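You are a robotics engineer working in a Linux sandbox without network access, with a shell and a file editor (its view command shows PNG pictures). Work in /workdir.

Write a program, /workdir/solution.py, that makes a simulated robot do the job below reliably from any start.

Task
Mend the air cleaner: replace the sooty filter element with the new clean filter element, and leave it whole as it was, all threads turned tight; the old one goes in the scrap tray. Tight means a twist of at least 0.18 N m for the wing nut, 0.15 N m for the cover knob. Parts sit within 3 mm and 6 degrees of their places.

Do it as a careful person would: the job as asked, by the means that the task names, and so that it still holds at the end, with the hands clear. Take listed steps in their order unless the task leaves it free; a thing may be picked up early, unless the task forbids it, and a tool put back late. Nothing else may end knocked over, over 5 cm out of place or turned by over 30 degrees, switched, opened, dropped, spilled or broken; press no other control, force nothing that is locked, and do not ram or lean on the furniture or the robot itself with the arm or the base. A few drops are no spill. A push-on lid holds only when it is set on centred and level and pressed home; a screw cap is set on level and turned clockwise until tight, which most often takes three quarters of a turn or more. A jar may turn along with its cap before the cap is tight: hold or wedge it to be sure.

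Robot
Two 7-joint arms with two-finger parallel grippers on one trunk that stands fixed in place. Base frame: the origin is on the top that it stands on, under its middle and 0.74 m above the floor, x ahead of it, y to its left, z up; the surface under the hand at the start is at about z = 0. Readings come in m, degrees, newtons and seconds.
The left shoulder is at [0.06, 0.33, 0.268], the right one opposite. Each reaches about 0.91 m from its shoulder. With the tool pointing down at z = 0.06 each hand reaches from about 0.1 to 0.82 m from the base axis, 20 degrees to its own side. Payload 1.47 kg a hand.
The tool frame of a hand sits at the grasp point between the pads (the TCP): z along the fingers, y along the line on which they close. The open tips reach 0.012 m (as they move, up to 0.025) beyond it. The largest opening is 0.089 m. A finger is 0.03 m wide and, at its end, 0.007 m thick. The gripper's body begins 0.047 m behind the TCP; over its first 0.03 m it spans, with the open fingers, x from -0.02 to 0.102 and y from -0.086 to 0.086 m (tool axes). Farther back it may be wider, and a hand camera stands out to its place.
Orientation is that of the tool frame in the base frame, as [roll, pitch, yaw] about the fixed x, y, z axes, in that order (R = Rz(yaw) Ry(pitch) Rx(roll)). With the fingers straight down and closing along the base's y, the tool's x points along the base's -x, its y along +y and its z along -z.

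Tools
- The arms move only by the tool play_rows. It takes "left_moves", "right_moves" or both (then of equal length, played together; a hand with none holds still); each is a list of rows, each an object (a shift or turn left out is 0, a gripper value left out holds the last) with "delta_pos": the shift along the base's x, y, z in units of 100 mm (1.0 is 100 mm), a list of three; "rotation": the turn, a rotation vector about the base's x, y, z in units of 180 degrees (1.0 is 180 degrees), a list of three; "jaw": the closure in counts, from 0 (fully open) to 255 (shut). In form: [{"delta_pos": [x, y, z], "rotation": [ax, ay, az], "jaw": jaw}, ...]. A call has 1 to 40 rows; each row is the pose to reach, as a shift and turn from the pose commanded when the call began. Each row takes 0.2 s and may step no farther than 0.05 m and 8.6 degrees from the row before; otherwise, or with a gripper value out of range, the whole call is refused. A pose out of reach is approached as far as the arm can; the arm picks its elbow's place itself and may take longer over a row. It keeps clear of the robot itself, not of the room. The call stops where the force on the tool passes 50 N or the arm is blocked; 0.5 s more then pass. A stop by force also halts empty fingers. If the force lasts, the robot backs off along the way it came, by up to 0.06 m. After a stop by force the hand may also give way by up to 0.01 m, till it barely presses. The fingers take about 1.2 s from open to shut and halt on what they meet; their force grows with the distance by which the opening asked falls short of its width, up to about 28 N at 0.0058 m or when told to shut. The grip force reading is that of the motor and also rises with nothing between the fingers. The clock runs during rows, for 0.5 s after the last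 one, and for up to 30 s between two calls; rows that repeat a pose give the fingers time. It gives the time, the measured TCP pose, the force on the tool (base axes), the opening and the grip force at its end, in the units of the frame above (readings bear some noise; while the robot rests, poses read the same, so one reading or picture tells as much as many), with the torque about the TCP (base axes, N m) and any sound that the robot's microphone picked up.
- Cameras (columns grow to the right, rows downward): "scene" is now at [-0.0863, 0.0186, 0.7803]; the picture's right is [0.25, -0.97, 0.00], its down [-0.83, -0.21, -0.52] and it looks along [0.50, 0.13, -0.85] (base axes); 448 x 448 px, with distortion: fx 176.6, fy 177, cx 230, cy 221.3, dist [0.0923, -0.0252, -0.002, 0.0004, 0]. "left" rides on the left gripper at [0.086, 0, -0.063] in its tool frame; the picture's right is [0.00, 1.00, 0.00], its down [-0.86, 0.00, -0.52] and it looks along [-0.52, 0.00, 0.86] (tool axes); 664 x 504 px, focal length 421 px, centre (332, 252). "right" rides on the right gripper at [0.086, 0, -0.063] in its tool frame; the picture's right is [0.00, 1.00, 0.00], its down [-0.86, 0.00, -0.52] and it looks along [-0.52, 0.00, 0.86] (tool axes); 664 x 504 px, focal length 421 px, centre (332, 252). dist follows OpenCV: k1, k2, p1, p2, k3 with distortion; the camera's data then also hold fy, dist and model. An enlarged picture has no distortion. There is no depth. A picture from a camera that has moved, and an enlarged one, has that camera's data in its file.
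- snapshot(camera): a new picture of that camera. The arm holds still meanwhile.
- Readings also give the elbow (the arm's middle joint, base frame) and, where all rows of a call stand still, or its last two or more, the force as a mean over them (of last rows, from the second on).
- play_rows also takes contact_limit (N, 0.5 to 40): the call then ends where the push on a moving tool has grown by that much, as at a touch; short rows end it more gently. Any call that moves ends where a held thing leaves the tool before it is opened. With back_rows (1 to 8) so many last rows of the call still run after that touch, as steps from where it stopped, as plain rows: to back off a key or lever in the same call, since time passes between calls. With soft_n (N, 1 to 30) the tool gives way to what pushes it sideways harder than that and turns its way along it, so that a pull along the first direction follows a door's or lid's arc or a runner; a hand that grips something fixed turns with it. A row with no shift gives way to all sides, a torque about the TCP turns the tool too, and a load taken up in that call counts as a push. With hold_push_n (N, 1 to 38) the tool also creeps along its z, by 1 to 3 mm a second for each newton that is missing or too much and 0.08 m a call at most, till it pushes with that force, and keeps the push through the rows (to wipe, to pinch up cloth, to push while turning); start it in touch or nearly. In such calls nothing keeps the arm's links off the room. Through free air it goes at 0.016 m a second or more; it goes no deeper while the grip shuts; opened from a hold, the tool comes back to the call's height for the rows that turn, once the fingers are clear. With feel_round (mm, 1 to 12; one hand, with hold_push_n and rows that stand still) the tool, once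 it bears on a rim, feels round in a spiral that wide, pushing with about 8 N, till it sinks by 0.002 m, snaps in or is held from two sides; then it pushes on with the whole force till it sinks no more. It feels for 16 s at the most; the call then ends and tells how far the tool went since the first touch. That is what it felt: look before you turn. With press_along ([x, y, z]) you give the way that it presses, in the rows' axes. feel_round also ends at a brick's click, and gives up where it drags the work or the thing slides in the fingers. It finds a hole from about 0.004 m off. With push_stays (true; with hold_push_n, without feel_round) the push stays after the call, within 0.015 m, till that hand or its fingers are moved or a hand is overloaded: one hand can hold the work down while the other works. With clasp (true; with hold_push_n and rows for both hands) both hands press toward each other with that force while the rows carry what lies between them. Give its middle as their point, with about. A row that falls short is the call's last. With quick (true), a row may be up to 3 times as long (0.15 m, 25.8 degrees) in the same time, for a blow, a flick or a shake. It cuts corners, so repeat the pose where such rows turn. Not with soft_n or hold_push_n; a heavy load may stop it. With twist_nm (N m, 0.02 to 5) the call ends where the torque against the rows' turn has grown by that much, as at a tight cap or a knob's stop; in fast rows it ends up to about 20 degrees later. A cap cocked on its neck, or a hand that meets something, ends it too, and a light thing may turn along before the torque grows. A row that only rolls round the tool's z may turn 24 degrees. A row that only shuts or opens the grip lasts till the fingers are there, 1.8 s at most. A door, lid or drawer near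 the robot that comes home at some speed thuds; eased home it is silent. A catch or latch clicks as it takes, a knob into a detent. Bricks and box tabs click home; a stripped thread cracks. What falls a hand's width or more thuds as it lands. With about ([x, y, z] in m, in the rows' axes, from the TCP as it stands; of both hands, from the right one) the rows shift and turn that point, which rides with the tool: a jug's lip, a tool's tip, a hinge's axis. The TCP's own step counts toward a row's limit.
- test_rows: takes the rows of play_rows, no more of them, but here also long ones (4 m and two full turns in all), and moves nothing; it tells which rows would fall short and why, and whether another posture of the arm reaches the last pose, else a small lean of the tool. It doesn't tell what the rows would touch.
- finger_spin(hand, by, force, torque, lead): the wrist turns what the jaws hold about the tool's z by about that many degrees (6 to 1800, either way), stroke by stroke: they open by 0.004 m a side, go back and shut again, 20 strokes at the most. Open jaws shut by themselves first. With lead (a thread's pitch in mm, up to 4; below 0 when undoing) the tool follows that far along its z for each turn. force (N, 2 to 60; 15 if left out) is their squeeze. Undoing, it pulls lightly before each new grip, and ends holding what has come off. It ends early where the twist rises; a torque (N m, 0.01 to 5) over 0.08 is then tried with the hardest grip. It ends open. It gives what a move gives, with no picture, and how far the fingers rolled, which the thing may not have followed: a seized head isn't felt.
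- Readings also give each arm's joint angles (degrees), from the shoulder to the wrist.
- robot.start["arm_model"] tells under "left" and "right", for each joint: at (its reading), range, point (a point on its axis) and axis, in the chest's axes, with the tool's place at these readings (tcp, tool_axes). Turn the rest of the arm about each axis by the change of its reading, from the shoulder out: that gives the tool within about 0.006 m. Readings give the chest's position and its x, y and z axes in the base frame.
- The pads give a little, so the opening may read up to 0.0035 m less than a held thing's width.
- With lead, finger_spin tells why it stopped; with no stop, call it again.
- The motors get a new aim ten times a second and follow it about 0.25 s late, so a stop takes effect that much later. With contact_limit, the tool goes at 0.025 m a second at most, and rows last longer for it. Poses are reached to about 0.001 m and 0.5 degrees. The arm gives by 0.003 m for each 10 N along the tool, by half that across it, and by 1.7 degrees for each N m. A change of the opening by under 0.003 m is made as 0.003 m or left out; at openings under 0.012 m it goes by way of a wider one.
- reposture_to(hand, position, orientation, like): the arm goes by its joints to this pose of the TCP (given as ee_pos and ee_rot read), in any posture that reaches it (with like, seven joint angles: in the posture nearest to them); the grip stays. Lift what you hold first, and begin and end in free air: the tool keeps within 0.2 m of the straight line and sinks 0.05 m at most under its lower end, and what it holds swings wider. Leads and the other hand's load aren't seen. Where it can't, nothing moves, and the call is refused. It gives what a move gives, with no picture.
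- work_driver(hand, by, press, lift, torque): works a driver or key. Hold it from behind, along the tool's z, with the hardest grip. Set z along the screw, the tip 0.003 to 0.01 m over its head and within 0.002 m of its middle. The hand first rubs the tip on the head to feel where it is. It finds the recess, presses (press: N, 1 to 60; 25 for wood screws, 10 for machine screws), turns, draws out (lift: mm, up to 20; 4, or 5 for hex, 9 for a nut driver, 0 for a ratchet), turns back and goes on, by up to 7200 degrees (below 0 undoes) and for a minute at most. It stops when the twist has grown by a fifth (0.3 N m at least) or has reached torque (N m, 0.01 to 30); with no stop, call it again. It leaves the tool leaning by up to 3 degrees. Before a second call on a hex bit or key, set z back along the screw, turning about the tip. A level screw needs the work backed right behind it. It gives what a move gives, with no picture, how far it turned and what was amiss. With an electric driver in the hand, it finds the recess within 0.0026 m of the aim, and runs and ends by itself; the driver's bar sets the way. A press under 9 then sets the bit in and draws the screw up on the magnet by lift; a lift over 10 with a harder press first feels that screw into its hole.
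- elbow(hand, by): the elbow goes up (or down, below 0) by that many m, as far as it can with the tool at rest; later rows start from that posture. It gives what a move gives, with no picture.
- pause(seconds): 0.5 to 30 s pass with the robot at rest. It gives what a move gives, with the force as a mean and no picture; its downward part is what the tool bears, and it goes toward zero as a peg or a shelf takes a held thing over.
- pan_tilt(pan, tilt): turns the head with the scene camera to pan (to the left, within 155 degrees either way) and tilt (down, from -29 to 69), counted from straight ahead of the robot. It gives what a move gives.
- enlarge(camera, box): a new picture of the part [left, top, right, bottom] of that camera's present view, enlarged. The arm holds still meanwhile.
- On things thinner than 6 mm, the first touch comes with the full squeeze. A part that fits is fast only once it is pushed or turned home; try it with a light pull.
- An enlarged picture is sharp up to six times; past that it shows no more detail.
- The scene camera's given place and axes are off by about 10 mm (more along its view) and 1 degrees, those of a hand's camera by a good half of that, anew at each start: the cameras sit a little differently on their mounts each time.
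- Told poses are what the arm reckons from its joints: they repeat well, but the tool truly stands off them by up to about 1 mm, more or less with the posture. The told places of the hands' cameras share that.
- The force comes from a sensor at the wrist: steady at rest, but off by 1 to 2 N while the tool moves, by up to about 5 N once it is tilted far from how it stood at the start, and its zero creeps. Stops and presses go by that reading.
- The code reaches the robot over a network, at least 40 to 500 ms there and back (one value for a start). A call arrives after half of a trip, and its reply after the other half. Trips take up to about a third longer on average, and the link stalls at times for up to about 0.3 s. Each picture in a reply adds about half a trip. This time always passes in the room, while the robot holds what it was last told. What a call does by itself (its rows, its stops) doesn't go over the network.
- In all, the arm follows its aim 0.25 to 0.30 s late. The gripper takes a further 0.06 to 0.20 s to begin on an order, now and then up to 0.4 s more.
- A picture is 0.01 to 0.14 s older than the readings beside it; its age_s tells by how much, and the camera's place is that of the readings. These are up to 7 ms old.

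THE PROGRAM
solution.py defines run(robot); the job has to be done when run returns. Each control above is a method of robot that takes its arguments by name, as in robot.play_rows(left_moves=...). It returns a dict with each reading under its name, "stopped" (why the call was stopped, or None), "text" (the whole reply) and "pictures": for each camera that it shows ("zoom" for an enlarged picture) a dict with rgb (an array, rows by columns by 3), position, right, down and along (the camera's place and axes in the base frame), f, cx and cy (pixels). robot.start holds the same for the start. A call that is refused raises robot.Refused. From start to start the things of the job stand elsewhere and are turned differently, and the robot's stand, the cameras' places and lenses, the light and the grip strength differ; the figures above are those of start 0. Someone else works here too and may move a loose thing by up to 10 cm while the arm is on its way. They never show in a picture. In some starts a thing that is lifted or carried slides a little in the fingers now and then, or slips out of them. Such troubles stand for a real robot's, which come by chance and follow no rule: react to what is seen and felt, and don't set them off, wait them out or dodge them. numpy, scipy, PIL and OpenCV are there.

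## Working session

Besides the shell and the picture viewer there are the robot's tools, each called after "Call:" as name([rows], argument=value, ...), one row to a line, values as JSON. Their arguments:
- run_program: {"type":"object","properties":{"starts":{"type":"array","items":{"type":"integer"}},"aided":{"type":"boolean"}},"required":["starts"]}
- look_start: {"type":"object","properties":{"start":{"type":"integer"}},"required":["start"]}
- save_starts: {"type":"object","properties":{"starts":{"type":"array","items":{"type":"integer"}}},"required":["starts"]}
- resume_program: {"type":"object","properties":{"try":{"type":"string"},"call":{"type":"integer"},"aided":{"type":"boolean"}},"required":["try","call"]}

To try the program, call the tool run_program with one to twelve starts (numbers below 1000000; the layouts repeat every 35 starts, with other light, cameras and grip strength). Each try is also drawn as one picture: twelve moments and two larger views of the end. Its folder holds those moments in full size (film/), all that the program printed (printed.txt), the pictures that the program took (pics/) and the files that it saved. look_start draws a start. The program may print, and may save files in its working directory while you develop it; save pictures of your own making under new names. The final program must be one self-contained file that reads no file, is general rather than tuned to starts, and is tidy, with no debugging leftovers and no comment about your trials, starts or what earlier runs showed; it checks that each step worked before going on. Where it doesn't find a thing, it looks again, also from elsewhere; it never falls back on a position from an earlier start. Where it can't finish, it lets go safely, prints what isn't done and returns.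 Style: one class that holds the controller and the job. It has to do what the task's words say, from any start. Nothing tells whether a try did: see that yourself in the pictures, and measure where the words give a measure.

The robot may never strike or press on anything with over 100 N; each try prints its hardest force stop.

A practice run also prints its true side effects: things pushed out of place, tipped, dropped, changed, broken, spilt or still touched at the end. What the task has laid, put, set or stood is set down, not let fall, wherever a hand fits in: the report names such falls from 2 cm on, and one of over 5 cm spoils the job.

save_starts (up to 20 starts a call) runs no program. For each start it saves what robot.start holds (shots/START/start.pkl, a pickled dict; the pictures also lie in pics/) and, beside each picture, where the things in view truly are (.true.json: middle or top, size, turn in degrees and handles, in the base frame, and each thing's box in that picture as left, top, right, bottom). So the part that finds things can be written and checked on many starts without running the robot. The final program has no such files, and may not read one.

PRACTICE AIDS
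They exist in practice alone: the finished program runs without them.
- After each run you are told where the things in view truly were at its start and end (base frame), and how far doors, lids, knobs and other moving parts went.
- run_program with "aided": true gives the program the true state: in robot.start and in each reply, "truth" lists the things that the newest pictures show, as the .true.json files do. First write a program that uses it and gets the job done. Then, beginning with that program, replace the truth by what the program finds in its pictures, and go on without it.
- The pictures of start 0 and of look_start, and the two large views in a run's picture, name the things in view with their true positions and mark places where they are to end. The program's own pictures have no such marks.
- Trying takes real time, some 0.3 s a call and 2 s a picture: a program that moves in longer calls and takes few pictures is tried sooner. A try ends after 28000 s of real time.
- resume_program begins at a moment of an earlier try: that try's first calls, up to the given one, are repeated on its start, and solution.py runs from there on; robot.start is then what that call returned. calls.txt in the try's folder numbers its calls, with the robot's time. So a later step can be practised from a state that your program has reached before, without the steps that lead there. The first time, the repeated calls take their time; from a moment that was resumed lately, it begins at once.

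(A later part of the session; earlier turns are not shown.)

```bash
cd /workdir; cat src/30_vision.py src/35_edges.py
```

```text
    # ------------------------------------------------------------------ pictures

    def look(self, hand):
        """Let the arm settle and take a picture with the hand's camera."""
        self.call("pause", seconds=0.5)
        self.aim[hand] = self.tool(hand)
        return self.view_of(hand, self.call("snapshot", camera=hand)["pictures"][hand])

    def view_of(self, hand, picture):
        """A hand's picture with what is needed to interpret it."""
        told, tool, width = np.eye(4), self.tool(hand), self.width(hand)
        told[:3] = np.transpose([picture[key] for key in ("right", "down", "along", "position")])
        lens = self.lenses.setdefault(hand, self.apply(np.linalg.inv(tool), told[:3, 3]))
        told[:3, 3] = self.apply(tool, lens)
        focal = picture["f"], picture.get("fy", picture["f"])
        view = {"hand": hand, "told": told, "tool": tool, "focal": np.array(focal, float),
                "middle": np.array([picture["cx"], picture["cy"]]) - 0.5,
                "dist": picture.get("dist"),
                "rgb": cv2.GaussianBlur(picture["rgb"].astype(np.float32), (0, 0), 0.8),
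                "balls": [], "fingers": [], "held": []}
        for arm in SIDE:
            centres, radii, link = self.balls_now(arm)
            shown = link < (7 if arm == hand else 8)
            view["balls"] += list(zip(centres[shown], radii[shown]))
        reach = self.tip_reach(width)
        for side in (1, -1):
            view["fingers"] += [
                (tool @ self.frame(0, side * (width / 2 + 0.005), reach - 0.03), (0.0155, 0.005, 0.03)),
                (tool @ self.frame(0, side * (width / 2 + 0.022), reach - 0.062), (0.012, 0.02, 0.03))]
        if self.loads[hand]:
            view["held"].append((self.loads[hand][0], tool @ self.loads[hand][1]))
        height, breadth = view["rgb"].shape[:2]
        pixels = np.stack(np.meshgrid(np.arange(1.5, breadth, 4), np.arange(1.5, height, 4)), -1)
        flat = (pixels - view["middle"]) / view["focal"]
        if view["dist"] is not None:
            flat = cv2.undistortPoints(flat.reshape(-1, 1, 2), np.eye(3),
                                       np.array(view["dist"], float)).reshape(flat.shape)
        rays = np.concatenate([flat, np.ones_like(flat[..., :1])], axis=-1)
        view["rays"] = rays / np.linalg.norm(rays, axis=-1, keepdims=True)
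        view["colours"] = self.colour_maps(view)
        return view

    def eye(self, view):
        return view["told"] @ self.mounts.get(view["hand"], np.eye(4))

    def project(self, view, points, eye=None):
        eye = self.eye(view) if eye is None else eye
        local = (points - eye[:3, 3]) @ eye[:3, :3]
        flat = np.clip(local[..., :2] / np.maximum(local[..., 2:], 1e-3), -2.5, 2.5)
        if view["dist"] is not None:
            k1, k2, p1, p2, k3 = view["dist"]
            x, y = flat[..., 0], flat[..., 1]
            square = x * x + y * y
            bent = np.minimum(square, (view["rays"][0, 0, 2] ** -2 - 1) * 1.1)
            gain = 1 + bent * (k1 + bent * (k2 + bent * k3))
            flat = np.stack([x * gain + 2 * p1 * x * y + p2 * (square + 2 * x * x),
                             y * gain + 2 * p2 * x * y + p1 * (square + 2 * y * y)], axis=-1)
        return (flat * view["focal"] + view["middle"]).astype(np.float32)

    def free_range(self, view, ignore=()):
        """How far each ray of a view runs before the robot or a known thing stops it."""
        eye = self.eye(view)
        slack = 0.001 if view["hand"] in self.mounts else 0.008
        rays = view["rays"] @ eye[:3, :3].T
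        depth = np.full(rays.shape[:2], 9.0)
        for centre, radius in view["balls"]:
            along = rays @ (centre - eye[:3, 3])
            miss = np.sum((centre - eye[:3, 3]) ** 2) - along ** 2
            hit = (miss < (radius + slack) ** 2) & (along > 0)
            depth[hit] = np.minimum(depth[hit], along[hit] - radius)
        boxes = [(pose, np.add(half, rounding))
                 for pose, half, rounding in self.room(ignore, view["held"])]
        for pose, half in boxes + view["fingers"]:
            origin = (eye[:3, 3] - pose[:3, 3]) @ pose[:3, :3]
            slopes = 1 / (rays @ pose[:3, :3] + 1e-12)
            span = np.add(half, slack) * np.abs(slopes)
            enter, leave = (-origin * slopes - span).max(-1), (-origin * slopes + span).min(-1)
            hit = (enter < leave) & (leave > 0)
            depth[hit] = np.minimum(depth[hit], enter[hit])
        return depth.astype(np.float32)

    def in_sight(self, view, depth, points, pixels):
        column, row = np.moveaxis(pixels // 4, -1, 0).astype(int)
        inside = (row >= 1) & (row < len(depth) - 1) & (column >= 1) & (column < len(depth[0]) - 1)
        distance = np.linalg.norm(points - self.eye(view)[:3, 3], axis=-1)
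        return inside & (depth[row * inside, column * inside] > distance - 0.004)

    @staticmethod
    def ramp(values, zero, one):
        return np.clip((values - zero) / (one - zero), 0, 1)

    def colour_maps(self, view):
        """How much each pixel looks like each material, judged against the table's wood."""
        logs = np.log(view["rgb"] + 10)
        eye = self.eye(view)
        rays = view["rays"] @ eye[:3, :3].T
        ground = eye[:3, 3] + rays * eye[2, 3] / np.maximum(-rays[..., 2:], 1e-3)
        sample = logs[1::4, 1::4][:rays.shape[0], :rays.shape[1]]
        warm, cool = sample[..., 0] - sample[..., 1], sample[..., 2] - sample[..., 1]
        wooden = (np.abs(warm - 0.18) < 0.16) & (np.abs(cool + 0.42) < 0.16)
        wooden &= (sample[..., 1] > 4.2) & (np.abs(ground[..., 1]) < 0.6)
        wooden &= np.abs(ground[..., 0] - 0.2) < 0.35
        if wooden.sum() > 300:
            self.wood[view["hand"]] = np.median(sample[wooden], axis=0)
        logs -= self.wood.get(view["hand"], np.log([200, 165, 112])).astype(np.float32)
        light, warm, cool = logs.mean(axis=2), logs[..., 0] - logs[..., 1], logs[..., 2] - logs[..., 1]
        ramp, bluish = self.ramp, cool - 0.2 * np.maximum(light, -0.6)
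        red, green = ramp(warm, 0.3, 0.45), ramp(-warm - 0.5 * cool, 0.08, 0.16) * ramp(warm, -0.15, -0.22)
        wood = ramp(np.abs(bluish), 0.15, 0.09) * ramp(np.abs(warm), 0.14, 0.08) * ramp(light, -0.8, -0.6)
        yellow = ramp(bluish, -0.25, -0.45) * (1 - red) * (1 - green)
        dark = np.maximum(ramp(light, -0.55, -0.8) * (1 - red) * (1 - green), yellow)
        pale = ramp(bluish - warm, 0.22, 0.34) * ramp(light, -1.0, -0.7) * (1 - green)
        printed = cv2.morphologyEx(pale, cv2.MORPH_CLOSE, np.ones((41, 41), np.uint8))
        return {"wood": wood, "around": wood, "red": red, "green": green, "base": green,
                "steel": (1 - wood) * (1 - red) * (1 - green), "dark": dark, "yellow": yellow, "pale": pale, "paper": printed * (1 - wood)}

    # ------------------------------------------------------------------ finding things by colour

    @staticmethod
    def oval(half_length, half_breadth, squareness, count):
        """Evenly spaced points on a rounded rectangle."""
        angles = np.linspace(0, 2 * np.pi, 721)
        points = np.stack([np.cos(angles), np.sin(angles)], axis=1)
        points /= np.sum(np.abs(points) ** squareness, axis=1, keepdims=True) ** (1 / squareness)
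        points *= half_length, half_breadth
        run = np.append(0, np.cumsum(np.linalg.norm(np.diff(points, axis=0), axis=1)))
        marks = (np.arange(count) + 0.5) * run[-1] / count
        return np.stack([np.interp(marks, run, column) for column in points.T], axis=1)

    def layer(self, views, depths, colour, xs, ys, z, hopeful=False):
        """A level slice through the scene: how far the views agree on a colour at each point."""
        points = np.stack([*np.meshgrid(xs, ys), np.full((len(ys), len(xs)), z)], axis=-1)
        total, count, best = (np.zeros(points.shape[:2], np.float32) for _ in range(3))
        for view, depth in zip(views, depths):
            pixels = self.project(view, points)
            seen = self.in_sight(view, depth, points, pixels)
            value = cv2.remap(view["colours"][colour], pixels, None, cv2.INTER_LINEAR) * seen
            total, count, best = total + value, count + seen, np.maximum(best, value)
        if hopeful:
            return np.where(count > 0, best, np.float32(0.45))
        return (total + 0.1) / (count + 0.25)

    def search(self, name, views, area=WORK_AREA, facing=None, odds=None):
        """The pose in an area at which a standing thing matches the colours best, and its score.
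        It may have to face a place, and a map of the table may weight the score."""
        cell = float(np.clip(PARTS[name]["size"][0] / 22, 0.003, 0.008))
        pad = int((PARTS[name]["size"][0] * 0.62 + 0.04) / cell)
        xs, ys = (np.arange(area[k] - pad * cell, area[k + 2] + pad * cell, cell) for k in (0, 1))
        depths = [self.free_range(view, (name,)) for view in views]
        rings = []
        for colour, height, length, breadth, squareness, *shift in PARTS[name]["colours"]:
            hopeful = colour in ("around", "base")
            rings.append((colour == "around", self.oval(length, breadth, squareness, 24) + (0, sum(shift)),
                          self.layer(views, depths, colour, xs, ys, height, hopeful)))
        rows, columns = len(ys) - 2 * pad, len(xs) - 2 * pad
        places = np.stack(np.meshgrid(xs[pad:-pad], ys[pad:-pad]), axis=-1)
        squares = ((places - WORK_AREA[:2]) / CELL).astype(np.float32)
        weights = 1 if odds is None else cv2.remap(odds, squares, None, cv2.INTER_LINEAR)
        best = (0.0, np.eye(4))
        for yaw in np.arange(0, PARTS[name]["period"], 4 if facing is not None else 6):
            turn, sums, counts = self.frame(yaw=yaw)[:2, :2], np.zeros((2, rows, columns), np.float32), [0, 0]
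            for outside, ring, layer in rings:
                for column, row in np.round(ring @ turn.T / cell).astype(int) + pad:
                    sums[int(outside)] += layer[row:row + rows, column:column + columns]
                counts[int(outside)] += len(ring)
            scores = weights * (sums[0] / counts[0]) ** 2 * (0.4 + 0.6 * sums[1] / counts[1])
            if facing is not None:
                away = places - facing[:2, 3]
                distance = np.linalg.norm(away, axis=-1)
                scores *= (away @ turn[:, 1] > 0.6 * distance + 0.02) & (distance < 0.42)
            row, column = np.unravel_index(scores.argmax(), scores.shape)
            if scores[row, column] > best[0]:
                best = float(scores[row, column]), self.frame(*places[row, column], 0, yaw)
        return best[1], best[0]

    # ------------------------------------------------------------------ measuring by edges

    def shape(self, name):
        """A part's edges as pairs of close points, its solids as stacks of slices, and points all
        over its surface."""
        if name not in self.shapes:
            edges, solids, cloud = [], [], []
            for solid in PARTS[name]["solids"]:
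                pose, rings = self.frame(*solid.get("at", ())), np.array(solid["rings"])
                hole = solid.get("hole")
                outlines = [*rings, (rings[-1, 0], *hole)] if hole else rings
                for z, length, breadth, squareness in () if "ragged" in solid else outlines:
                    count = int(np.clip(12 * round((length + breadth) * 120), 24, 96))
                    ring = self.oval(length, breadth, squareness, 8 * count)
                    ring *= 1 + solid.get("lobes", 0) * np.cos(6 * np.arctan2(ring[:, 1:], ring[:, :1]))
                    ring = self.apply(pose, np.insert(ring, 2, z, axis=1))
                    edges.append(ring.reshape(count, 8, 3)[:, 3:5])
                levels = np.linspace(rings[0, 0], rings[-1, 0], 1 + int(np.ceil(np.ptp(rings[:, 0]) / 0.004)))
                slices = [np.interp(levels, rings[:, 0], column) for column in rings.T]
                solids.append((pose, *slices, hole))
                ends = [np.linspace(ring, (ring[0], *(hole or (0.002, 0.002, 2))), 4)[1:]
                        for ring in rings[[0, -1]]]
                cloud += [self.apply(pose, np.insert(self.oval(*oval, 40), 2, z, axis=1))
                          for z, *oval in (*zip(*slices), *np.concatenate(ends))]
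            self.shapes[name] = np.concatenate(edges), solids, np.concatenate(cloud)
        return self.shapes[name]

    def hidden(self, points, origin, scene):
        """Which points the parts of a scene hide from an eye at the origin."""
        hidden = np.zeros(len(points), bool)
        for name, pose in scene:
            for own, levels, length, breadth, squareness, hole in self.shape(name)[1]:
                back = np.linalg.inv(pose @ own)
                local = self.apply(back, points)
                ray = self.apply(back, origin) - local
                share = (levels - local[:, 2:]) / (ray[:, 2:] + 1e-12)
                lengths = np.linalg.norm(ray, axis=1, keepdims=True)
                if len(levels) > 1 and np.any(np.abs(ray[:, 2:]) < 0.4 * lengths):
                    share = np.geomspace(0.0006, 2 * length.max(), 28) / lengths
                    z = local[:, 2:] + share * ray[:, 2:]
                    length, breadth, squareness = (np.interp(z, levels, size, 1e-3, 1e-3)
                                                   for size in (length, breadth, squareness))
                x, y = (np.abs(local[:, k, None] + share * ray[:, k, None]) for k in (0, 1))
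                inside = (share > 0.002) & (share < 1) & (x < length) & (y < breadth)
                inside &= ((x / (length - 2e-4)) ** squareness
                           + (y / (breadth - 2e-4)) ** squareness < 1)
                if hole:
                    inside &= (x / (hole[0] + 2e-4)) ** hole[2] + (y / (hole[1] + 2e-4)) ** hole[2] > 1
                hidden |= inside.any(axis=1)
        return hidden

    def shown_edges(self, view, depth, group, pose, around, most=1000):
        """The edges of a group of parts that a view shows, in the group's frame, and their normals
        in the picture."""
        edges = np.concatenate([self.apply(own, self.shape(name)[0]) for name, own in group])
        edges = edges[::1 + len(edges) // (2 * most)]
        points = self.apply(pose, edges)
        pixels = self.project(view, points)
        shown = self.in_sight(view, depth, points[:, 0], pixels[:, 0])
        scene = [(name, pose @ own) for name, own in group] + list(around)
        shown[shown] = ~self.hidden(points[shown, 0], self.eye(view)[:3, 3], scene)
        along = pixels[shown, 1] - pixels[shown, 0]
        along /= np.linalg.norm(along, axis=1, keepdims=True) + 1e-9
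        return edges[shown].mean(axis=1), along[:, ::-1] * [1, -1]

    @staticmethod
    def slopes(view):
        """How the colour changes along x and along y, as a share of the brightness."""
        if "slopes" not in view:
            scale = 1 / (8 * (view["rgb"].mean(axis=2, keepdims=True) + 40))
            view["slopes"] = [cv2.Sobel(view["rgb"], -1, dx, 1 - dx) for dx in (1, 0)], 8 * scale[..., 0]
        return view["slopes"]

    def grain(self, view, blur):
        """The direction of the edges near each pixel, as a vector at the double angle."""
        if ("grain", blur) not in view:
            (across, down), scale = self.slopes(view)
            xx, yy, xy = (cv2.GaussianBlur((a * b).sum(axis=2) * scale ** 2, (0, 0), blur)
                          for a, b in ((across, across), (down, down), (across, down)))
            view["grain", blur] = np.stack([xx - yy, 2 * xy], -1) / (xx + yy + 0.06)[..., None]
        return view["grain", blur]

    def agreement(self, view, pixels, normals, blur):
        """How well the picture's edges run along the expected ones, summed over the last axis."""
        double = np.stack([normals[:, 0] ** 2 - normals[:, 1] ** 2, 2 * normals.prod(axis=1)], 1)
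        found = cv2.remap(self.grain(view, blur), pixels, None, cv2.INTER_LINEAR)
        return found.reshape(len(pixels), -1) @ double.ravel()

    def edge_offsets(self, view, pixels, normals, reach):
        """How far along each normal the nearest clear edge lies; NaN where there is none."""
        steps = np.arange(-reach - 0.5, reach + 1, 0.5)
        line = (pixels[:, None] + steps[:, None] * normals[:, None]).astype(np.float32)
        (across, down), scale = self.slopes(view)
        across, down, scale = (cv2.remap(image, line, None, cv2.INTER_CUBIC)
                               for image in (across, down, scale))
        cos, sin = normals[:, 0, None, None], normals[:, 1, None, None]
        slope = np.linalg.norm(across * cos + down * sin, axis=2)
        skew = np.linalg.norm(down * cos - across * sin, axis=2)
        before, middle, after = slope[:, :-2], slope[:, 1:-1], slope[:, 2:]
        strength = (slope * scale * (slope > 1.6 * skew))[:, 1:-1] * (middle >= before) * (middle > after)
        merit = np.sqrt(strength) * (strength > 0.15) * np.exp(-(steps[1:-1] / reach) ** 2)
        rows, best = np.arange(len(pixels)), merit.argmax(axis=1)
        before, middle, after = before[rows, best], middle[rows, best], after[rows, best]
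        offsets = steps[1:-1][best] + 0.25 * (after - before) / (2 * middle - before - after + 1e-9)
        return np.where(merit[rows, best] > 0, offsets, np.nan)

    def align(self, views, depths, group, pose, around, reach):
        """The best match on a grid of shifts along x, y and z and turns about z and y."""
        pixel = min(np.linalg.norm(self.eye(view)[:3, 3] - pose[:3, 3]) / view["focal"][0]
                    for view in views)
        turn = np.degrees(2 * pixel / PARTS[group[0][0]]["size"][0])
        reach, best = np.array(reach[:5], float), (-1.0, pose)
        for blur in (2.5, 1.2):
            steps = 1.3 * blur * np.array([pixel, pixel, 1.7 * pixel, 1.3 * turn, 2 * turn])
            counts = np.minimum(np.ceil(reach / steps), 16).astype(int)
            marks = [np.linspace(-far, far, 2 * count + 1) for far, count in zip(reach, counts)]
            shifts = np.array(list(itertools.product(*marks[:3]))) @ pose[:3, :3].T
            pose, best = best[1], (-1.0, best[1])
            for yaw, pitch in itertools.product(*marks[3:]):
                turned = pose @ self.frame(yaw=yaw, pitch=pitch)
                total, count = np.zeros(len(shifts)), 10
                for view, depth in zip(views, depths):
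                    points, normals = self.shown_edges(view, depth, group, turned, around, 120)
                    if len(points):
                        pixels = self.project(view, self.apply(turned, points) + shifts[:, None])
                        total += self.agreement(view, pixels, normals, blur)
                        count += len(points)
                if total.max() / count > best[0]:
                    best = total.max() / count, self.frame(*shifts[total.argmax()]) @ turned
            reach = reach / np.maximum(counts, 1)
        return best[1]

    def refine(self, views, depths, group, pose, around, spread, start):
        """Least squares on the edges: the pose, and the share of its edges that were found."""
        basis = np.diag(spread)[spread > 0]
        numbers = self.numbers_of(np.linalg.inv(pose) @ start)[spread > 0] / spread[spread > 0]
        for reach in (4, 3, 2, 2):
            poses = [pose @ self.frame(*(numbers + step) @ basis)
                     for step in (0, *0.02 * np.eye(len(basis)))]
            rows, offsets = [np.zeros((0, len(basis)))], [np.zeros(0)]
            for view, depth in zip(views, depths):
                points, normals = self.shown_edges(view, depth, group, poses[0], around)
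                if len(points):
                    pixels = self.project(view, np.array([self.apply(p, points) for p in poses]))
                    offsets.append(self.edge_offsets(view, pixels[0], normals, reach))
                    rows.append(np.sum((pixels[1:] - pixels[0]) * normals, axis=2).T / 0.02)
            rows, offsets = np.concatenate(rows), np.concatenate(offsets)
            found = np.isfinite(offsets)
            rows, offsets, step = rows[found], offsets[found], np.zeros(len(basis))
            for _ in range(4):
                errors = offsets - rows @ step
                weighted = rows.T * np.maximum(0, 1 - (errors / reach) ** 2) ** 2 / 4
                step = np.linalg.solve(weighted @ rows + np.eye(len(basis)),
                                       weighted @ offsets - numbers)
            numbers += step
        return pose @ self.frame(*numbers @ basis), np.sum(np.abs(errors) < 1) / (len(found) + 10)

    def measure(self, views, group, pose, reach, around=(), ignore=()):
        """Fit a rigid group of parts to the edges in some views. reach tells how far the given
        pose may be off along x, y and z and about z, y and x. Returns the pose and its merit."""
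        ignore = [*ignore, *(name for name, _ in (*group, *around))]
        depths = [self.free_range(view, ignore) for view in views]
        start = self.align(views, depths, group, pose, around, reach)
        return self.refine(views, depths, group, pose, around, np.array(reach) / 2, start)
```

```bash
cd /workdir; cat src/40_survey.py src/50_fallen.py
```

```text
    # ------------------------------------------------------------------ survey

    def mirrored(self, hand, stations):
        return np.array([self.plumb(x, SIDE[hand] * y, z, SIDE[hand] * yaw) for x, y, z, yaw in stations])

    def resting(self, hand):
        return hand in self.rests and np.abs(self.posture(hand) - self.rests[hand]).max() < 0.02

    def rest(self, hand):
        """Park an arm at its own side."""
        if not self.resting(hand) and self.swing_to(hand, self.mirrored(hand, RESTS), RESTING):
            self.rests[hand] = self.posture(hand)

    def glance_back(self, hand):
        """Turn the wrist alone till the camera looks at the table between the arms."""
        station, posture = self.station(hand), self.posture(hand)
        yaw = np.degrees(np.arctan2(station[1] / 2, station[0] - 0.1))
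        posture[6] = self.wrap(posture[6] - np.radians(yaw - station[3]), 2 * np.pi)
        self.reposture(hand, self.plumb(*station[:3], yaw), posture)
        return self.look(hand)

    def outlooks(self, stations):
        """Look at the table from these stations with each hand in turn."""
        views = []
        for hand in SIDE:
            self.rest(self.other(hand))
            for station in self.mirrored(hand, stations):
                if self.swing_to(hand, [station]):
                    views.append(self.look(hand))
        return views

    def take_stock(self, views, names):
        """Search the views anew for these things; tell whether all of them were found."""
        self.things.clear()
        for name in names:
            facing = self.things.get("cleaner") if name == "leaflet" else None
            pose, score = self.search(name, views, facing=facing)
            if score > PARTS[name]["score"]:
                self.things[name] = pose
        return len(self.things) == len(names)

    def survey(self):
        """Find what stands on the table. The arms swing only once the tall things are known."""
        views = [self.view_of(hand, self.robot.start["pictures"][hand]) for hand in SIDE]
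        views += [self.glance_back(hand) for hand in SIDE]
        self.take_stock(views, ("cleaner", "leaflet"))
        for hand in sorted(SIDE, key=lambda hand: -SIDE[hand] * self.station(hand)[1]):
            self.rest(hand)
            views.append(self.look(hand))
        for stations in OUTLOOKS:
            views += self.outlooks(stations)
            if self.take_stock(views, ("cleaner", "leaflet", "tray", "new element")):
                break
        for name in ("cleaner", "tray", "new element"):
            if name not in self.things:
                raise RuntimeError(f"the {name} was not found")
        self.bare = self.bare_table(views)
        self.outline_table()

    def look_from_above(self, hand, pose, height, earlier, aside=0.0):
        """A clear view of a place, if the hand can get one, from another side than the earlier ones."""
        options, prices, room = [], [], self.room()
        for yaw, back, rise in itertools.product(range(0, 360, 30), (0.03, 0.12), (0, 0.08)):
            x, y, _ = pose[:3, 3] + self.apply(self.frame(yaw=yaw), (back, aside, 0))
            apart = [abs(self.wrap(yaw - self.yaw_of(view["tool"]))) for view in earlier]
            options.append([self.plumb(x, y, height + rise, yaw)])
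            sight = np.linspace(self.apply(self.tool_frame(options[-1][0]), self.lenses[hand]), pose[:3, 3], 20)
            screened = np.min([self.box_distance(sight[:17], box) for box in room], axis=0) < 0.012
            prices.append(30 * (back + rise) + 0.15 * (120 - min([120, *apart])) + 3 * screened.sum())
        return [] if self.approach(hand, options, prices=prices) is None else [self.look(hand)]

    # ------------------------------------------------------------------ calibration

    def mounted(self):
        """The parts on the cleaner with their poses."""
        return [(name, self.things["cleaner"] @ pose) for name, pose in self.stack.items()]

    def calibrate(self, hand):
        """Learn how a camera truly sits on its hand, from views of the cleaner from three sides
        and from two right over it, half a turn apart."""
        self.set_jaws(hand, OPEN)
        views = []
        for height, aside in ((0.32, 0.07), (0.32, -0.07), (0.24, 0.0)):
            views += self.look_from_above(hand, self.things["cleaner"], height, views, aside)
        for reach in (COARSE, FINE):
            self.sightings[hand] = []
            if self.refine_mount(hand, views, reach) < 2:
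                raise RuntimeError(f"the {hand} camera gets no clear views of the cleaner")
        over = [self.plumb(*self.things["cleaner"][:2, 3], 0.24, yaw) for yaw in range(0, 360, 15)]
        if self.approach(hand, [(station, station + HALF_TURN) for station in over]) is not None:
            views = [self.look(hand)]
            self.roll(hand, 180)
            self.refine_mount(hand, [*views, self.look(hand)])

    def refine_mount(self, hand, views, reach=FINE):
        """Add what these views show of the cleaner to the camera's sightings, and tell their count."""
        group = [("cleaner", np.eye(4))]
        group += [(name, pose) for name, pose in self.stack.items() if name == "cover" and reach == COARSE]
        for view in views:
            pose, merit = self.measure([view], group, self.things["cleaner"], reach, self.mounted())
            if merit > SURE:
                points, normals = self.shown_edges(view, self.free_range(view, ("cleaner",)),
                                                   group, pose, self.mounted(), 250)
                camera = {key: view[key] for key in ("told", "focal", "middle", "dist", "rays")}
                self.sightings[hand].append((camera, points, normals,
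                                             self.project(view, self.apply(pose, points))))
        if len(self.sightings[hand]) > 1:
            self.fit_mount(hand)
        return len(self.sightings[hand])

    def fit_mount(self, hand):
        """The camera's mount and the cleaner's pose that explain all sightings best."""
        cleaner = self.things["cleaner"]
        spread = np.array([0.008, 0.008, 0.008, 0.7, 0.7, 0.7, 0.03, 0.03, 20])

        def unpack(numbers):
            x, y, yaw = numbers[6:] * spread[6:]
            return self.frame(*numbers[:6] * spread[:6]), cleaner @ self.frame(x, y, 0, yaw)

        def errors(numbers):
            mount, pose = unpack(numbers)
            misses = [(self.project(camera, self.apply(pose, points), camera["told"] @ mount) - pixels)
                      * normals for camera, points, normals, pixels in self.sightings[hand]]
            return np.append(np.concatenate(misses).sum(axis=1), numbers)

        numbers = least_squares(errors, np.ones(9) / 2, diff_step=0.02).x
        self.mounts[hand], self.things["cleaner"] = unpack(numbers)

    def take_turn(self, hand):
        """Give one arm the room, and have its camera calibrated."""
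        self.rest(self.other(hand))
        if self.resting(hand):
            self.swing_to(hand, self.mirrored(hand, STANDBY))
        if hand not in self.mounts:
            self.calibrate(hand)

    # ------------------------------------------------------------------ room on the table

    @staticmethod
    def grid():
        return [np.arange(WORK_AREA[k], WORK_AREA[k + 2], CELL) for k in (0, 1)]

    def cells(self):
        return np.stack([*np.meshgrid(*self.grid()), np.zeros_like(self.bare)], axis=-1)

    def bare_table(self, views):
        """How surely the views show bare wood in each cell; 0.4 where they show nothing."""
        return self.layer(views, [self.free_range(view) for view in views], "wood", *self.grid(), 0)

    def outline_table(self):
        """Take the table's top to be the hull of the bare wood that joins the cleaner or the tray.
        A part is easily lost near its edge and behind the leaflet, where the next bench begins."""
        bare = cv2.erode((self.bare > 0.6).astype(np.uint8), np.ones((3, 3), np.uint8))
        labels = cv2.connectedComponents(bare)[1]
        near = (self.distances(self.things["cleaner"]) < 0.17) | (self.distances(self.things["tray"]) < 0.12)
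        own = np.isin(labels, labels[near]) * bare
        if not own.any():
            raise RuntimeError("no bare table was found round the cleaner")
        hull = cv2.convexHull(cv2.findNonZero(own))
        top = cv2.fillConvexPoly(own, hull, 1)
        self.brink = self.ramp(CELL * cv2.distanceTransform(top, cv2.DIST_L2, 5), 0.15, 0) ** 2
        if "leaflet" in self.things:
            leaflet, cells = self.things["leaflet"], self.cells()
            behind = self.box_distance(cells, (leaflet @ self.frame(y=0.1), (0.21, 0.13, 1), 0))
            self.brink = np.maximum(self.brink, 0.6 * self.ramp(behind, 0.06, 0))
            yaw = self.yaw_of(leaflet) + self.wrap(cv2.minAreaRect(hull)[2] - self.yaw_of(leaflet), 90)
            table = self.frame(*self.things["cleaner"][:3, 3], yaw)
            edge = self.apply(np.linalg.inv(table), cells[top > 0])[:, 1].max()
            self.things["next bench"] = table @ self.frame(y=edge + 0.16)

    @staticmethod
    def at(table_map, points):
        """What a map of the table holds under some points."""
        squares = np.round((np.asarray(points)[..., :2] - WORK_AREA[:2]) / CELL).astype(int)
        columns, rows = np.moveaxis(np.clip(squares, 0, np.subtract(table_map.shape[::-1], 1)), -1, 0)
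        return table_map[rows, columns]

    def note_table(self, view):
        self.bare = np.clip(self.bare + 1.2 * (self.bare_table([view]) - 0.4), 0, 1)

    def distances(self, pose):
        return np.linalg.norm(self.cells()[..., :2] - pose[:2, 3], axis=-1)

    def shun(self, pose):
        """Set nothing down at this place any more."""
        self.bare[self.distances(pose) < 0.04] = 0

    def leeway(self, name):
        """For each cell, how much room would be left round a part that is set down there."""
        cells = self.cells()
        bare = cv2.medianBlur(self.bare.astype(np.float32), 3) > 0.6
        room = CELL * (cv2.distanceTransform(bare.astype(np.uint8), cv2.DIST_L2, 5) - 0.5)
        for other, pose in self.things.items():
            length, breadth, _ = PARTS[other]["size"]
            spare = 0.035 if other == "new element" else 0.01
            room = np.minimum(room, self.box_distance(cells, (pose, (length / 2, breadth / 2, 1), spare)))
        return room - PARTS[name]["size"][0] / 2

    def spots(self, hands, name):
        """Free places for a part within easy reach of these hands, with their prices, best first."""
        cells, leeway = self.cells(), self.leeway(name)
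        prices = 12 * self.distances(self.things["cleaner"]) + 5 * self.brink
        prices += 150 * np.maximum(0, 0.045 - leeway)
        prices[leeway < 0.012] = np.inf
        for hand in hands:
            reach = np.linalg.norm(cells[..., :2] - self.arms[hand]["points"][1, :2], axis=-1)
            prices += 60 * np.maximum(0, np.abs(reach - 0.42) - 0.15)
            prices[np.abs(reach - 0.42) > 0.23] = np.inf
        spots = []
        while len(spots) < 24 and np.isfinite(prices.min()):
            best = np.unravel_index(prices.argmin(), prices.shape)
            spots.append((cells[best], prices[best]))
            prices[np.linalg.norm(cells - cells[best], axis=-1) < 0.055] = np.inf
        return spots

    # ------------------------------------------------------------------ lost and fallen parts

    def fallen(self, pose):
        return self.tilt_of(pose) > TOPPLED

    def lowest(self, name, pose):
        return self.apply(pose, self.shape(name)[2])[:, 2].min()

    def find_slipped(self, hand):
        name, held = self.loads[hand]
        self.aim[hand] = self.tool(hand)
        self.things[name] = self.upright(self.aim[hand] @ held)
        self.let_go(hand, self.spans[hand] + 0.016, self.station(hand)[2] + 0.04)
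        self.find(hand, name)

    def find(self, hand, name):
        """Look for a thing that isn't where it was: first round about, then all over the table.
        It is likelier to lie near its last place, and where the table was bare."""
        last = self.place_of(name)
        self.forget(name)
        x, y = last[:2, 3]
        views, area = [], (x - 0.3, y - 0.3, x + 0.3, y + 0.3)
        odds = 0.7 + 0.3 * self.ramp(self.leeway(name) + PARTS[name]["size"][0] / 2, 0, 0.015)
        odds *= 1 - 0.25 * self.ramp(self.distances(last), 0.1, 0.5)
        off_stud = np.inf if name == "tray" else np.linalg.norm(self.things["cleaner"][:2, 3] - (x, y))
        if off_stud < 0.01 and self.inspect(hand, name, self.seat_of(name, 0)):
            return
        for stage in range(2 + len(OUTLOOKS) * (not self.holder())):
            if stage < 2:
                views += self.look_from_above(hand, last, 0.26 + 0.12 * stage, views)
            else:
                views += self.outlooks(OUTLOOKS[stage - 2])
                area = WORK_AREA
            for enough in (0.9, 0.4) if stage else (0.9,):
                pose, score = self.search(name, views, area, odds=odds)
                if score > enough * PARTS[name]["score"]:
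                    if name == "tray":
                        self.things[name] = pose
                    if name == "tray" or self.inspect(hand, name, pose):
                        return
                    odds *= self.distances(pose) > 0.04
            if 0.01 <= off_stud < 0.12 and not stage and self.inspect(hand, name, self.seat_of(name, 0)):
                return
        raise RuntimeError(f"the {name} is not to be found")

    def inspect(self, hand, name, place):
        """Look closely at a place from two sides and note how a part lies there; tell whether it
        is there at all."""
        height = max(0.09 + 0.7 * PARTS[name]["size"][0], 0.25 * (place[2, 3] > ALOFT))
        for looker in (hand, self.other(hand)):
            self.take_turn(looker)
            if views := self.look_from_above(looker, place, height, []):
                break
        else:
            return False
        views += self.look_from_above(looker, place, height, views)
        pose, merit = self.make_out(name, views, place)
        if merit < SURE:
            return False
        if not self.fallen(pose) and np.linalg.norm(pose[:2, 3] - self.things["cleaner"][:2, 3]) < 0.006:
            self.note_mounted(name, pose)
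        else:
            self.things[name] = pose if self.fallen(pose) else self.upright(pose, pose[2, 3])
        return True

    def guesses(self, name, views, place):
        """Poses in which a part may lie near a place, each with the frame in which it is to be
        fitted, the reach of that fit, and how likely it is."""
        part = PARTS[name]
        turn, height = 120 if "twist" in part else 12, part["size"][2]
        for pose, likely in ((place, 1.4), (place @ self.frame(z=height, roll=180), 1.2)):
            yield pose, pose, (0.011, 0.011, 0.005, min(turn, part["period"] / 2), 0, 0), likely
        for roll in (0, 180, *part["lies"]):
            for pose in self.outline_fits(name, views, place, roll)[:2]:
                base = self.frame(*self.apply(pose, (0, 0, height / 2)), self.yaw_of(pose))
                yield pose, base, (0.005, 0.005, 0.003, turn, 0, 6), 1.2
        for pose in self.outline_fits(name, views, place):
            yield pose, pose, (0.003, 0.003, 0.003, min(turn, 30), 8, 8), 1.0

    def weigh(self, name, views, place, guess, base, reach, likely):
        """Fit a guess. Returns its weight, which is greatest if it explains many edges without
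        sinking into the table, its merit and its pose."""
        (around, ignore), lie = self.surroundings(name, guess), np.linalg.inv(base) @ guess
        base, merit = self.measure(views, [(name, lie)], base, reach, around, ignore)
        pose = base @ lie
        near = np.linalg.norm(pose[:2, 3] - place[:2, 3]) < 0.04 + PARTS[name]["size"][0] / 2
        if not near or not self.coloured_like(name, views, pose):
            return 0.0, 0.0, place
        edges = sum(len(self.shown_edges(view, self.free_range(view, ignore), [(name, lie)],
                                         base, around)[0]) for view in views)
        return likely * edges * merit ** 3 * self.ramp(self.lowest(name, pose), -0.009, -0.002), merit, pose

    def make_out(self, name, views, place):
        """The pose of a part that may lie anyhow near a place, and its merit."""
        fits = [self.weigh(name, views, place, *guess) for guess in self.guesses(name, views, place)]
        for _ in range(2):
            pose = max(fits, key=lambda fit: fit[0])[2]
            fits.append(self.weigh(name, views, place, pose, pose, (0.003, 0.003, 0.003, 5, 12, 12), 1.0))
        _, merit, pose = max(fits, key=lambda fit: fit[0])
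        return self.frame(z=max(0, -self.lowest(name, pose))) @ pose, merit

    def patches(self, view, name):
        """How far each pixel is from the colours of a part, and the slope of that distance."""
        if name not in view:
            colours = {ring[0] for ring in PARTS[name]["colours"]} - {"around"}
            own = (sum(view["colours"][colour] for colour in colours) > 0.5).astype(np.uint8)
            own = cv2.morphologyEx(own, cv2.MORPH_CLOSE, np.ones((9, 9), np.uint8))
            gaps = cv2.distanceTransform(1 - own, cv2.DIST_L2, 5)
            view[name] = np.dstack([gaps, *np.gradient(gaps)[::-1]])
        return view[name]

    def coloured_like(self, name, views, pose):
        """Whether the views show a part's colours at this pose. Only the new element is yellow."""
        cloud, (around, ignore) = self.apply(pose, self.shape(name)[2]), self.surroundings(name, pose)
        samples = []
        for view in views:
            pixels = self.project(view, cloud[None])
            seen = self.in_sight(view, self.free_range(view, ignore), cloud[None], pixels)
            seen &= ~self.hidden(cloud, self.eye(view)[:3, 3], around)
            maps = np.dstack([self.patches(view, name)[..., 0] < 3, view["colours"]["yellow"],
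                              view["colours"][PARTS[name]["colours"][0][0]]]).astype(np.float32)
            samples.extend(cv2.remap(maps, pixels, None, cv2.INTER_LINEAR)[seen])
        if len(samples) < 0.35 * len(views) * len(cloud):
            return False
        own, yellow, main = np.mean(samples, axis=0)
        clean = yellow > 0.13 and PARTS[name] is ELEMENT
        return own > 0.8 and main > 0.25 and clean == (name == "new element")

    def surroundings(self, name, pose):
        """For a thing on top of the cleaner, the exact shapes to use there, and whose boxes not to."""
        return (self.mounted(), ("cleaner",)) if self.lowest(name, pose) > ALOFT else ([], ())

    def outline_fits(self, name, views, place, roll=None):
        """A few unlike poses in which a part fits inside the patches of its colours. Each comes
        of a random pose near the place, pushed into the patches and out of the table. With a
        roll, the part rests on the table that way and can only slide."""
        cloud, size, count = self.shape(name)[2], PARTS[name]["size"][0], 240 if roll is None else 50
        middle = cloud.mean(axis=0)
        points = cloud[self.random.choice(len(cloud), 150)] - middle
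        turns = Rotation.from_quat(self.random.normal(size=(count, 4)))
        centres = self.apply(place, middle + self.random.normal(size=(count, 3)) * (size / 6 + 0.005))
        free, depths = np.ones(6), [self.free_range(view) for view in views]
        if roll is not None:
            turns = Rotation.from_euler("ZX", self.random.uniform((0, roll), (360, roll), (count, 2)), True)
            centres[:, 2] = place[2, 3] - (turns.as_matrix()[:, 2] @ (cloud - middle).T).min(axis=1)
            free = np.array([1, 1, 0, 0, 0, 1])
        for _ in range(30):
            arms = points @ turns.as_matrix().transpose(0, 2, 1)
            world = arms + centres[:, None]
            sunk = world[..., 2] < 0
            misses, ways, inside = [-world[..., 2] * sunk], [sunk[..., None] * [0, 0, -1]], 0
            for view, depth in zip(views, depths):
                eye, pixels = self.eye(view), self.project(view, world)
                seen = self.in_sight(view, depth, world, pixels)
                found = cv2.remap(self.patches(view, name), pixels, None, cv2.INTER_LINEAR) * seen[..., None]
                local = (world - eye[:3, 3]) @ eye[:3, :3]
                forward = -np.sum(found[..., 1:] * local[..., :2], axis=-1) / local[..., 2]
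                misses.append(found[..., 0] * local[..., 2] / view["focal"][0])
                ways.append(np.dstack([found[..., 1:], forward]) @ eye[:3, :3].T)
                inside += seen.mean(axis=1) / len(views)
            misses = np.hstack(misses)
            rows = np.hstack([np.dstack([way, np.cross(arms, way) * 3 / size]) for way in ways]) * free
            gram = rows.transpose(0, 2, 1) @ rows + 0.7 * np.eye(6)
            steps = -1.3 * np.linalg.solve(gram, rows.transpose(0, 2, 1) @ misses[..., None])[..., 0]
            centres += steps[:, :3]
            turns = Rotation.from_rotvec(steps[:, 3:] * 3 / size) * turns
        scores = 0.2 * inside - np.minimum(misses / (0.03 * size), 1).sum(axis=1) / len(points)
        axes, poses = turns.as_matrix(), []
        while len(poses) < 5 and np.isfinite(scores.max()):
            best = scores.argmax()
            poses.append(self.frame(*centres[best], *turns[best].as_euler("ZYX", degrees=True))
                         @ self.frame(*-middle))
            scores[axes[:, :, 2] @ axes[best, :, 2] > 0.9] = -np.inf
        return poses

    def drag(self, name):
        """Press lightly on a part that can't be gripped where it lies, and slide it into the open."""
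        pose = self.things.pop(name)
        leeway, cloud = self.leeway(name), self.apply(pose, self.shape(name)[2])
        self.things[name], top = pose, cloud.mean(axis=0)
        apart = np.linalg.norm(cloud[:, :2] - top[:2], axis=1)
        top[2] = cloud[apart < apart.min() + 0.012, 2].max()
        pulls = [0.08 * self.frame(yaw=yaw)[:3, 0] for yaw in range(0, 360, 20)]
        pull = max(pulls, key=lambda pull: self.at(leeway - 0.05 * self.brink,
                                                   [top + pull / 2, top + pull]).sum())
        tips = [self.station_at(self.tool_frame((*top, yaw, lean)) @ self.frame(z=-self.tip_reach(0)))
                for yaw, lean in itertools.product(range(0, 360, 30), (0, -20, 20, -40))]
        shifts = np.array([0, 0, 1, 1])[:, None] * np.append(pull, np.zeros(3))
        paths = np.array(tips)[:, None] + shifts + np.array([0.05, 0.01, 0.01, 0.05])[:, None] * UP
        hand = min(SIDE, key=lambda hand: self.effort(hand, paths, 0.0, (name,)))
        self.take_turn(hand)
        self.set_jaws(hand, 0.0)
        k = self.approach(hand, paths, ignore=(name,), prices=np.abs(paths[:, 0, 4]) / 12)
        if k is None:
            raise RuntimeError(f"the {name} lies where no hand can get at it")
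        self.move_to_height(hand, max(tips[k][2] - 0.01, 0.028), step=0.003, contact_limit=3)
        here = self.station(hand)
        self.play(hand, self.line(here, here + shifts[-1], 0.008), hold_push_n=4, press_along=[0, 0, -1])
        self.move_to_height(hand, here[2] + 0.05)
        self.set_jaws(hand, PARTS[name]["opening"])
        self.things[name] = self.frame(*pull) @ pose
        self.find(hand, name)

    def headroom(self, name, grip, span, downs, steepest=STEEPEST):
        """For each direction in a part's frame that might point down, how far the hand, shut or
        opened a little, stays over the part's lowest point."""
        balls = np.vstack([self.hand_balls(width) for width in (span, span + 0.016)])
        radii = balls[:, 3] + 0.015 * (balls[:, 2] < -0.05)
        room = ((downs @ self.shape(name)[2].T).max(axis=1)
                - (downs @ self.apply(grip, balls[:, :3]).T + radii).max(axis=1))
        return np.where(downs @ grip[:3, 2] > np.cos(np.radians(steepest)), room, -1)

    def rightest(self, name, grip, span):
        """The most upright pose in which a hand with this grip can rest a part on the table."""
        tilts, headings = np.radians(np.mgrid[0:181:6, 0:360:15]).reshape(2, -1)
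        axes = np.stack([np.cos(headings), np.sin(headings), 0 * headings], axis=1)
        turns = Rotation.from_rotvec(axes * tilts[:, None]).as_matrix()
        room = self.headroom(name, grip, span, -turns[:, 2])
        pose = np.eye(4)
        pose[:3, :3] = turns[np.argmin(tilts - room + 1e3 * np.maximum(0, -0.003 - room))]
        cloud = self.apply(pose, self.shape(name)[2])
        return self.frame(*-cloud[:, :2].mean(axis=0), -cloud[:, 2].min()) @ pose

    def pinches(self, name, pose):
        """The grips with which a fallen part can be taken, priced by how well they right it."""
        cloud, down, grips = self.shape(name)[2], -pose[2, :3], []
        steepest = STEEPEST / 2 if self.lowest(name, pose) > ALOFT else STEEPEST
        for (yaw, roll), lean in itertools.product(JAW_LINES, range(0, 360, 15)):
            facing = self.frame(*cloud.mean(axis=0), yaw, 0, roll) @ self.frame(pitch=lean)
            if facing[:3, 2] @ down < np.cos(np.radians(steepest)):
                continue
            for place, span, price in self.pinch_places(self.apply(np.linalg.inv(facing), cloud)):
                ways = [facing @ self.frame(*place, side) for side in (0, 180)]
                ways = [way for way in ways if self.headroom(name, way, span, down[None])[0] > 0.0015]
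                grips += [Grip(way, span, span + 0.016,
                               price + self.tilt_of(self.rightest(name, way, span)) / 5
                               + self.tilt_of(pose @ way @ FLIP) / 30) for way in ways]
                if ways:
                    break
        grips.sort(key=lambda grip: grip.price)
        return grips[:48]

    @staticmethod
    def pinch_places(cloud):
        """Where jaws that close along y and point along z get a firm hold of a cloud of points:
        the grasp point, the span and a price, best first."""
        squares = np.round(cloud[:, ::2] / 0.002).astype(int) + 50
        faces = np.full((2, 100, 100), -1, np.float32)
        for face, side in zip(faces, (1, -1)):
            np.maximum.at(face, tuple(squares.T), side * cloud[:, 1])

        def most(values, across, behind, ahead):
            window = np.ones((2 * across + 1, behind + ahead + 1), np.uint8)
            return cv2.dilate(values, window, anchor=(behind, across))

        high, low = (most(face, 9, 30, 5) for face in faces)
        firm = most(most(faces[0], 1, 1, 1) + most(faces[1], 1, 1, 1), 4, 8, 0)
        x, z = (np.mgrid[0:100, 0:100] - 50) * 0.002
        prices = 1500 * np.maximum(0, high + low - firm - 0.001) + 100 * np.hypot(x, z)
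        fits = (high + low < OPEN - 0.016) & (high + low > 0.002) & (z - PADS - 0.04 < cloud[:, 2].min())
        order = [k for k in np.argsort(prices, axis=None)[:400] if fits.flat[k] and prices.flat[k] < 12]
        return [((x.flat[k], (high - low).flat[k] / 2, z.flat[k] - PADS), float((high + low).flat[k]),
                 prices.flat[k]) for k in order]
```

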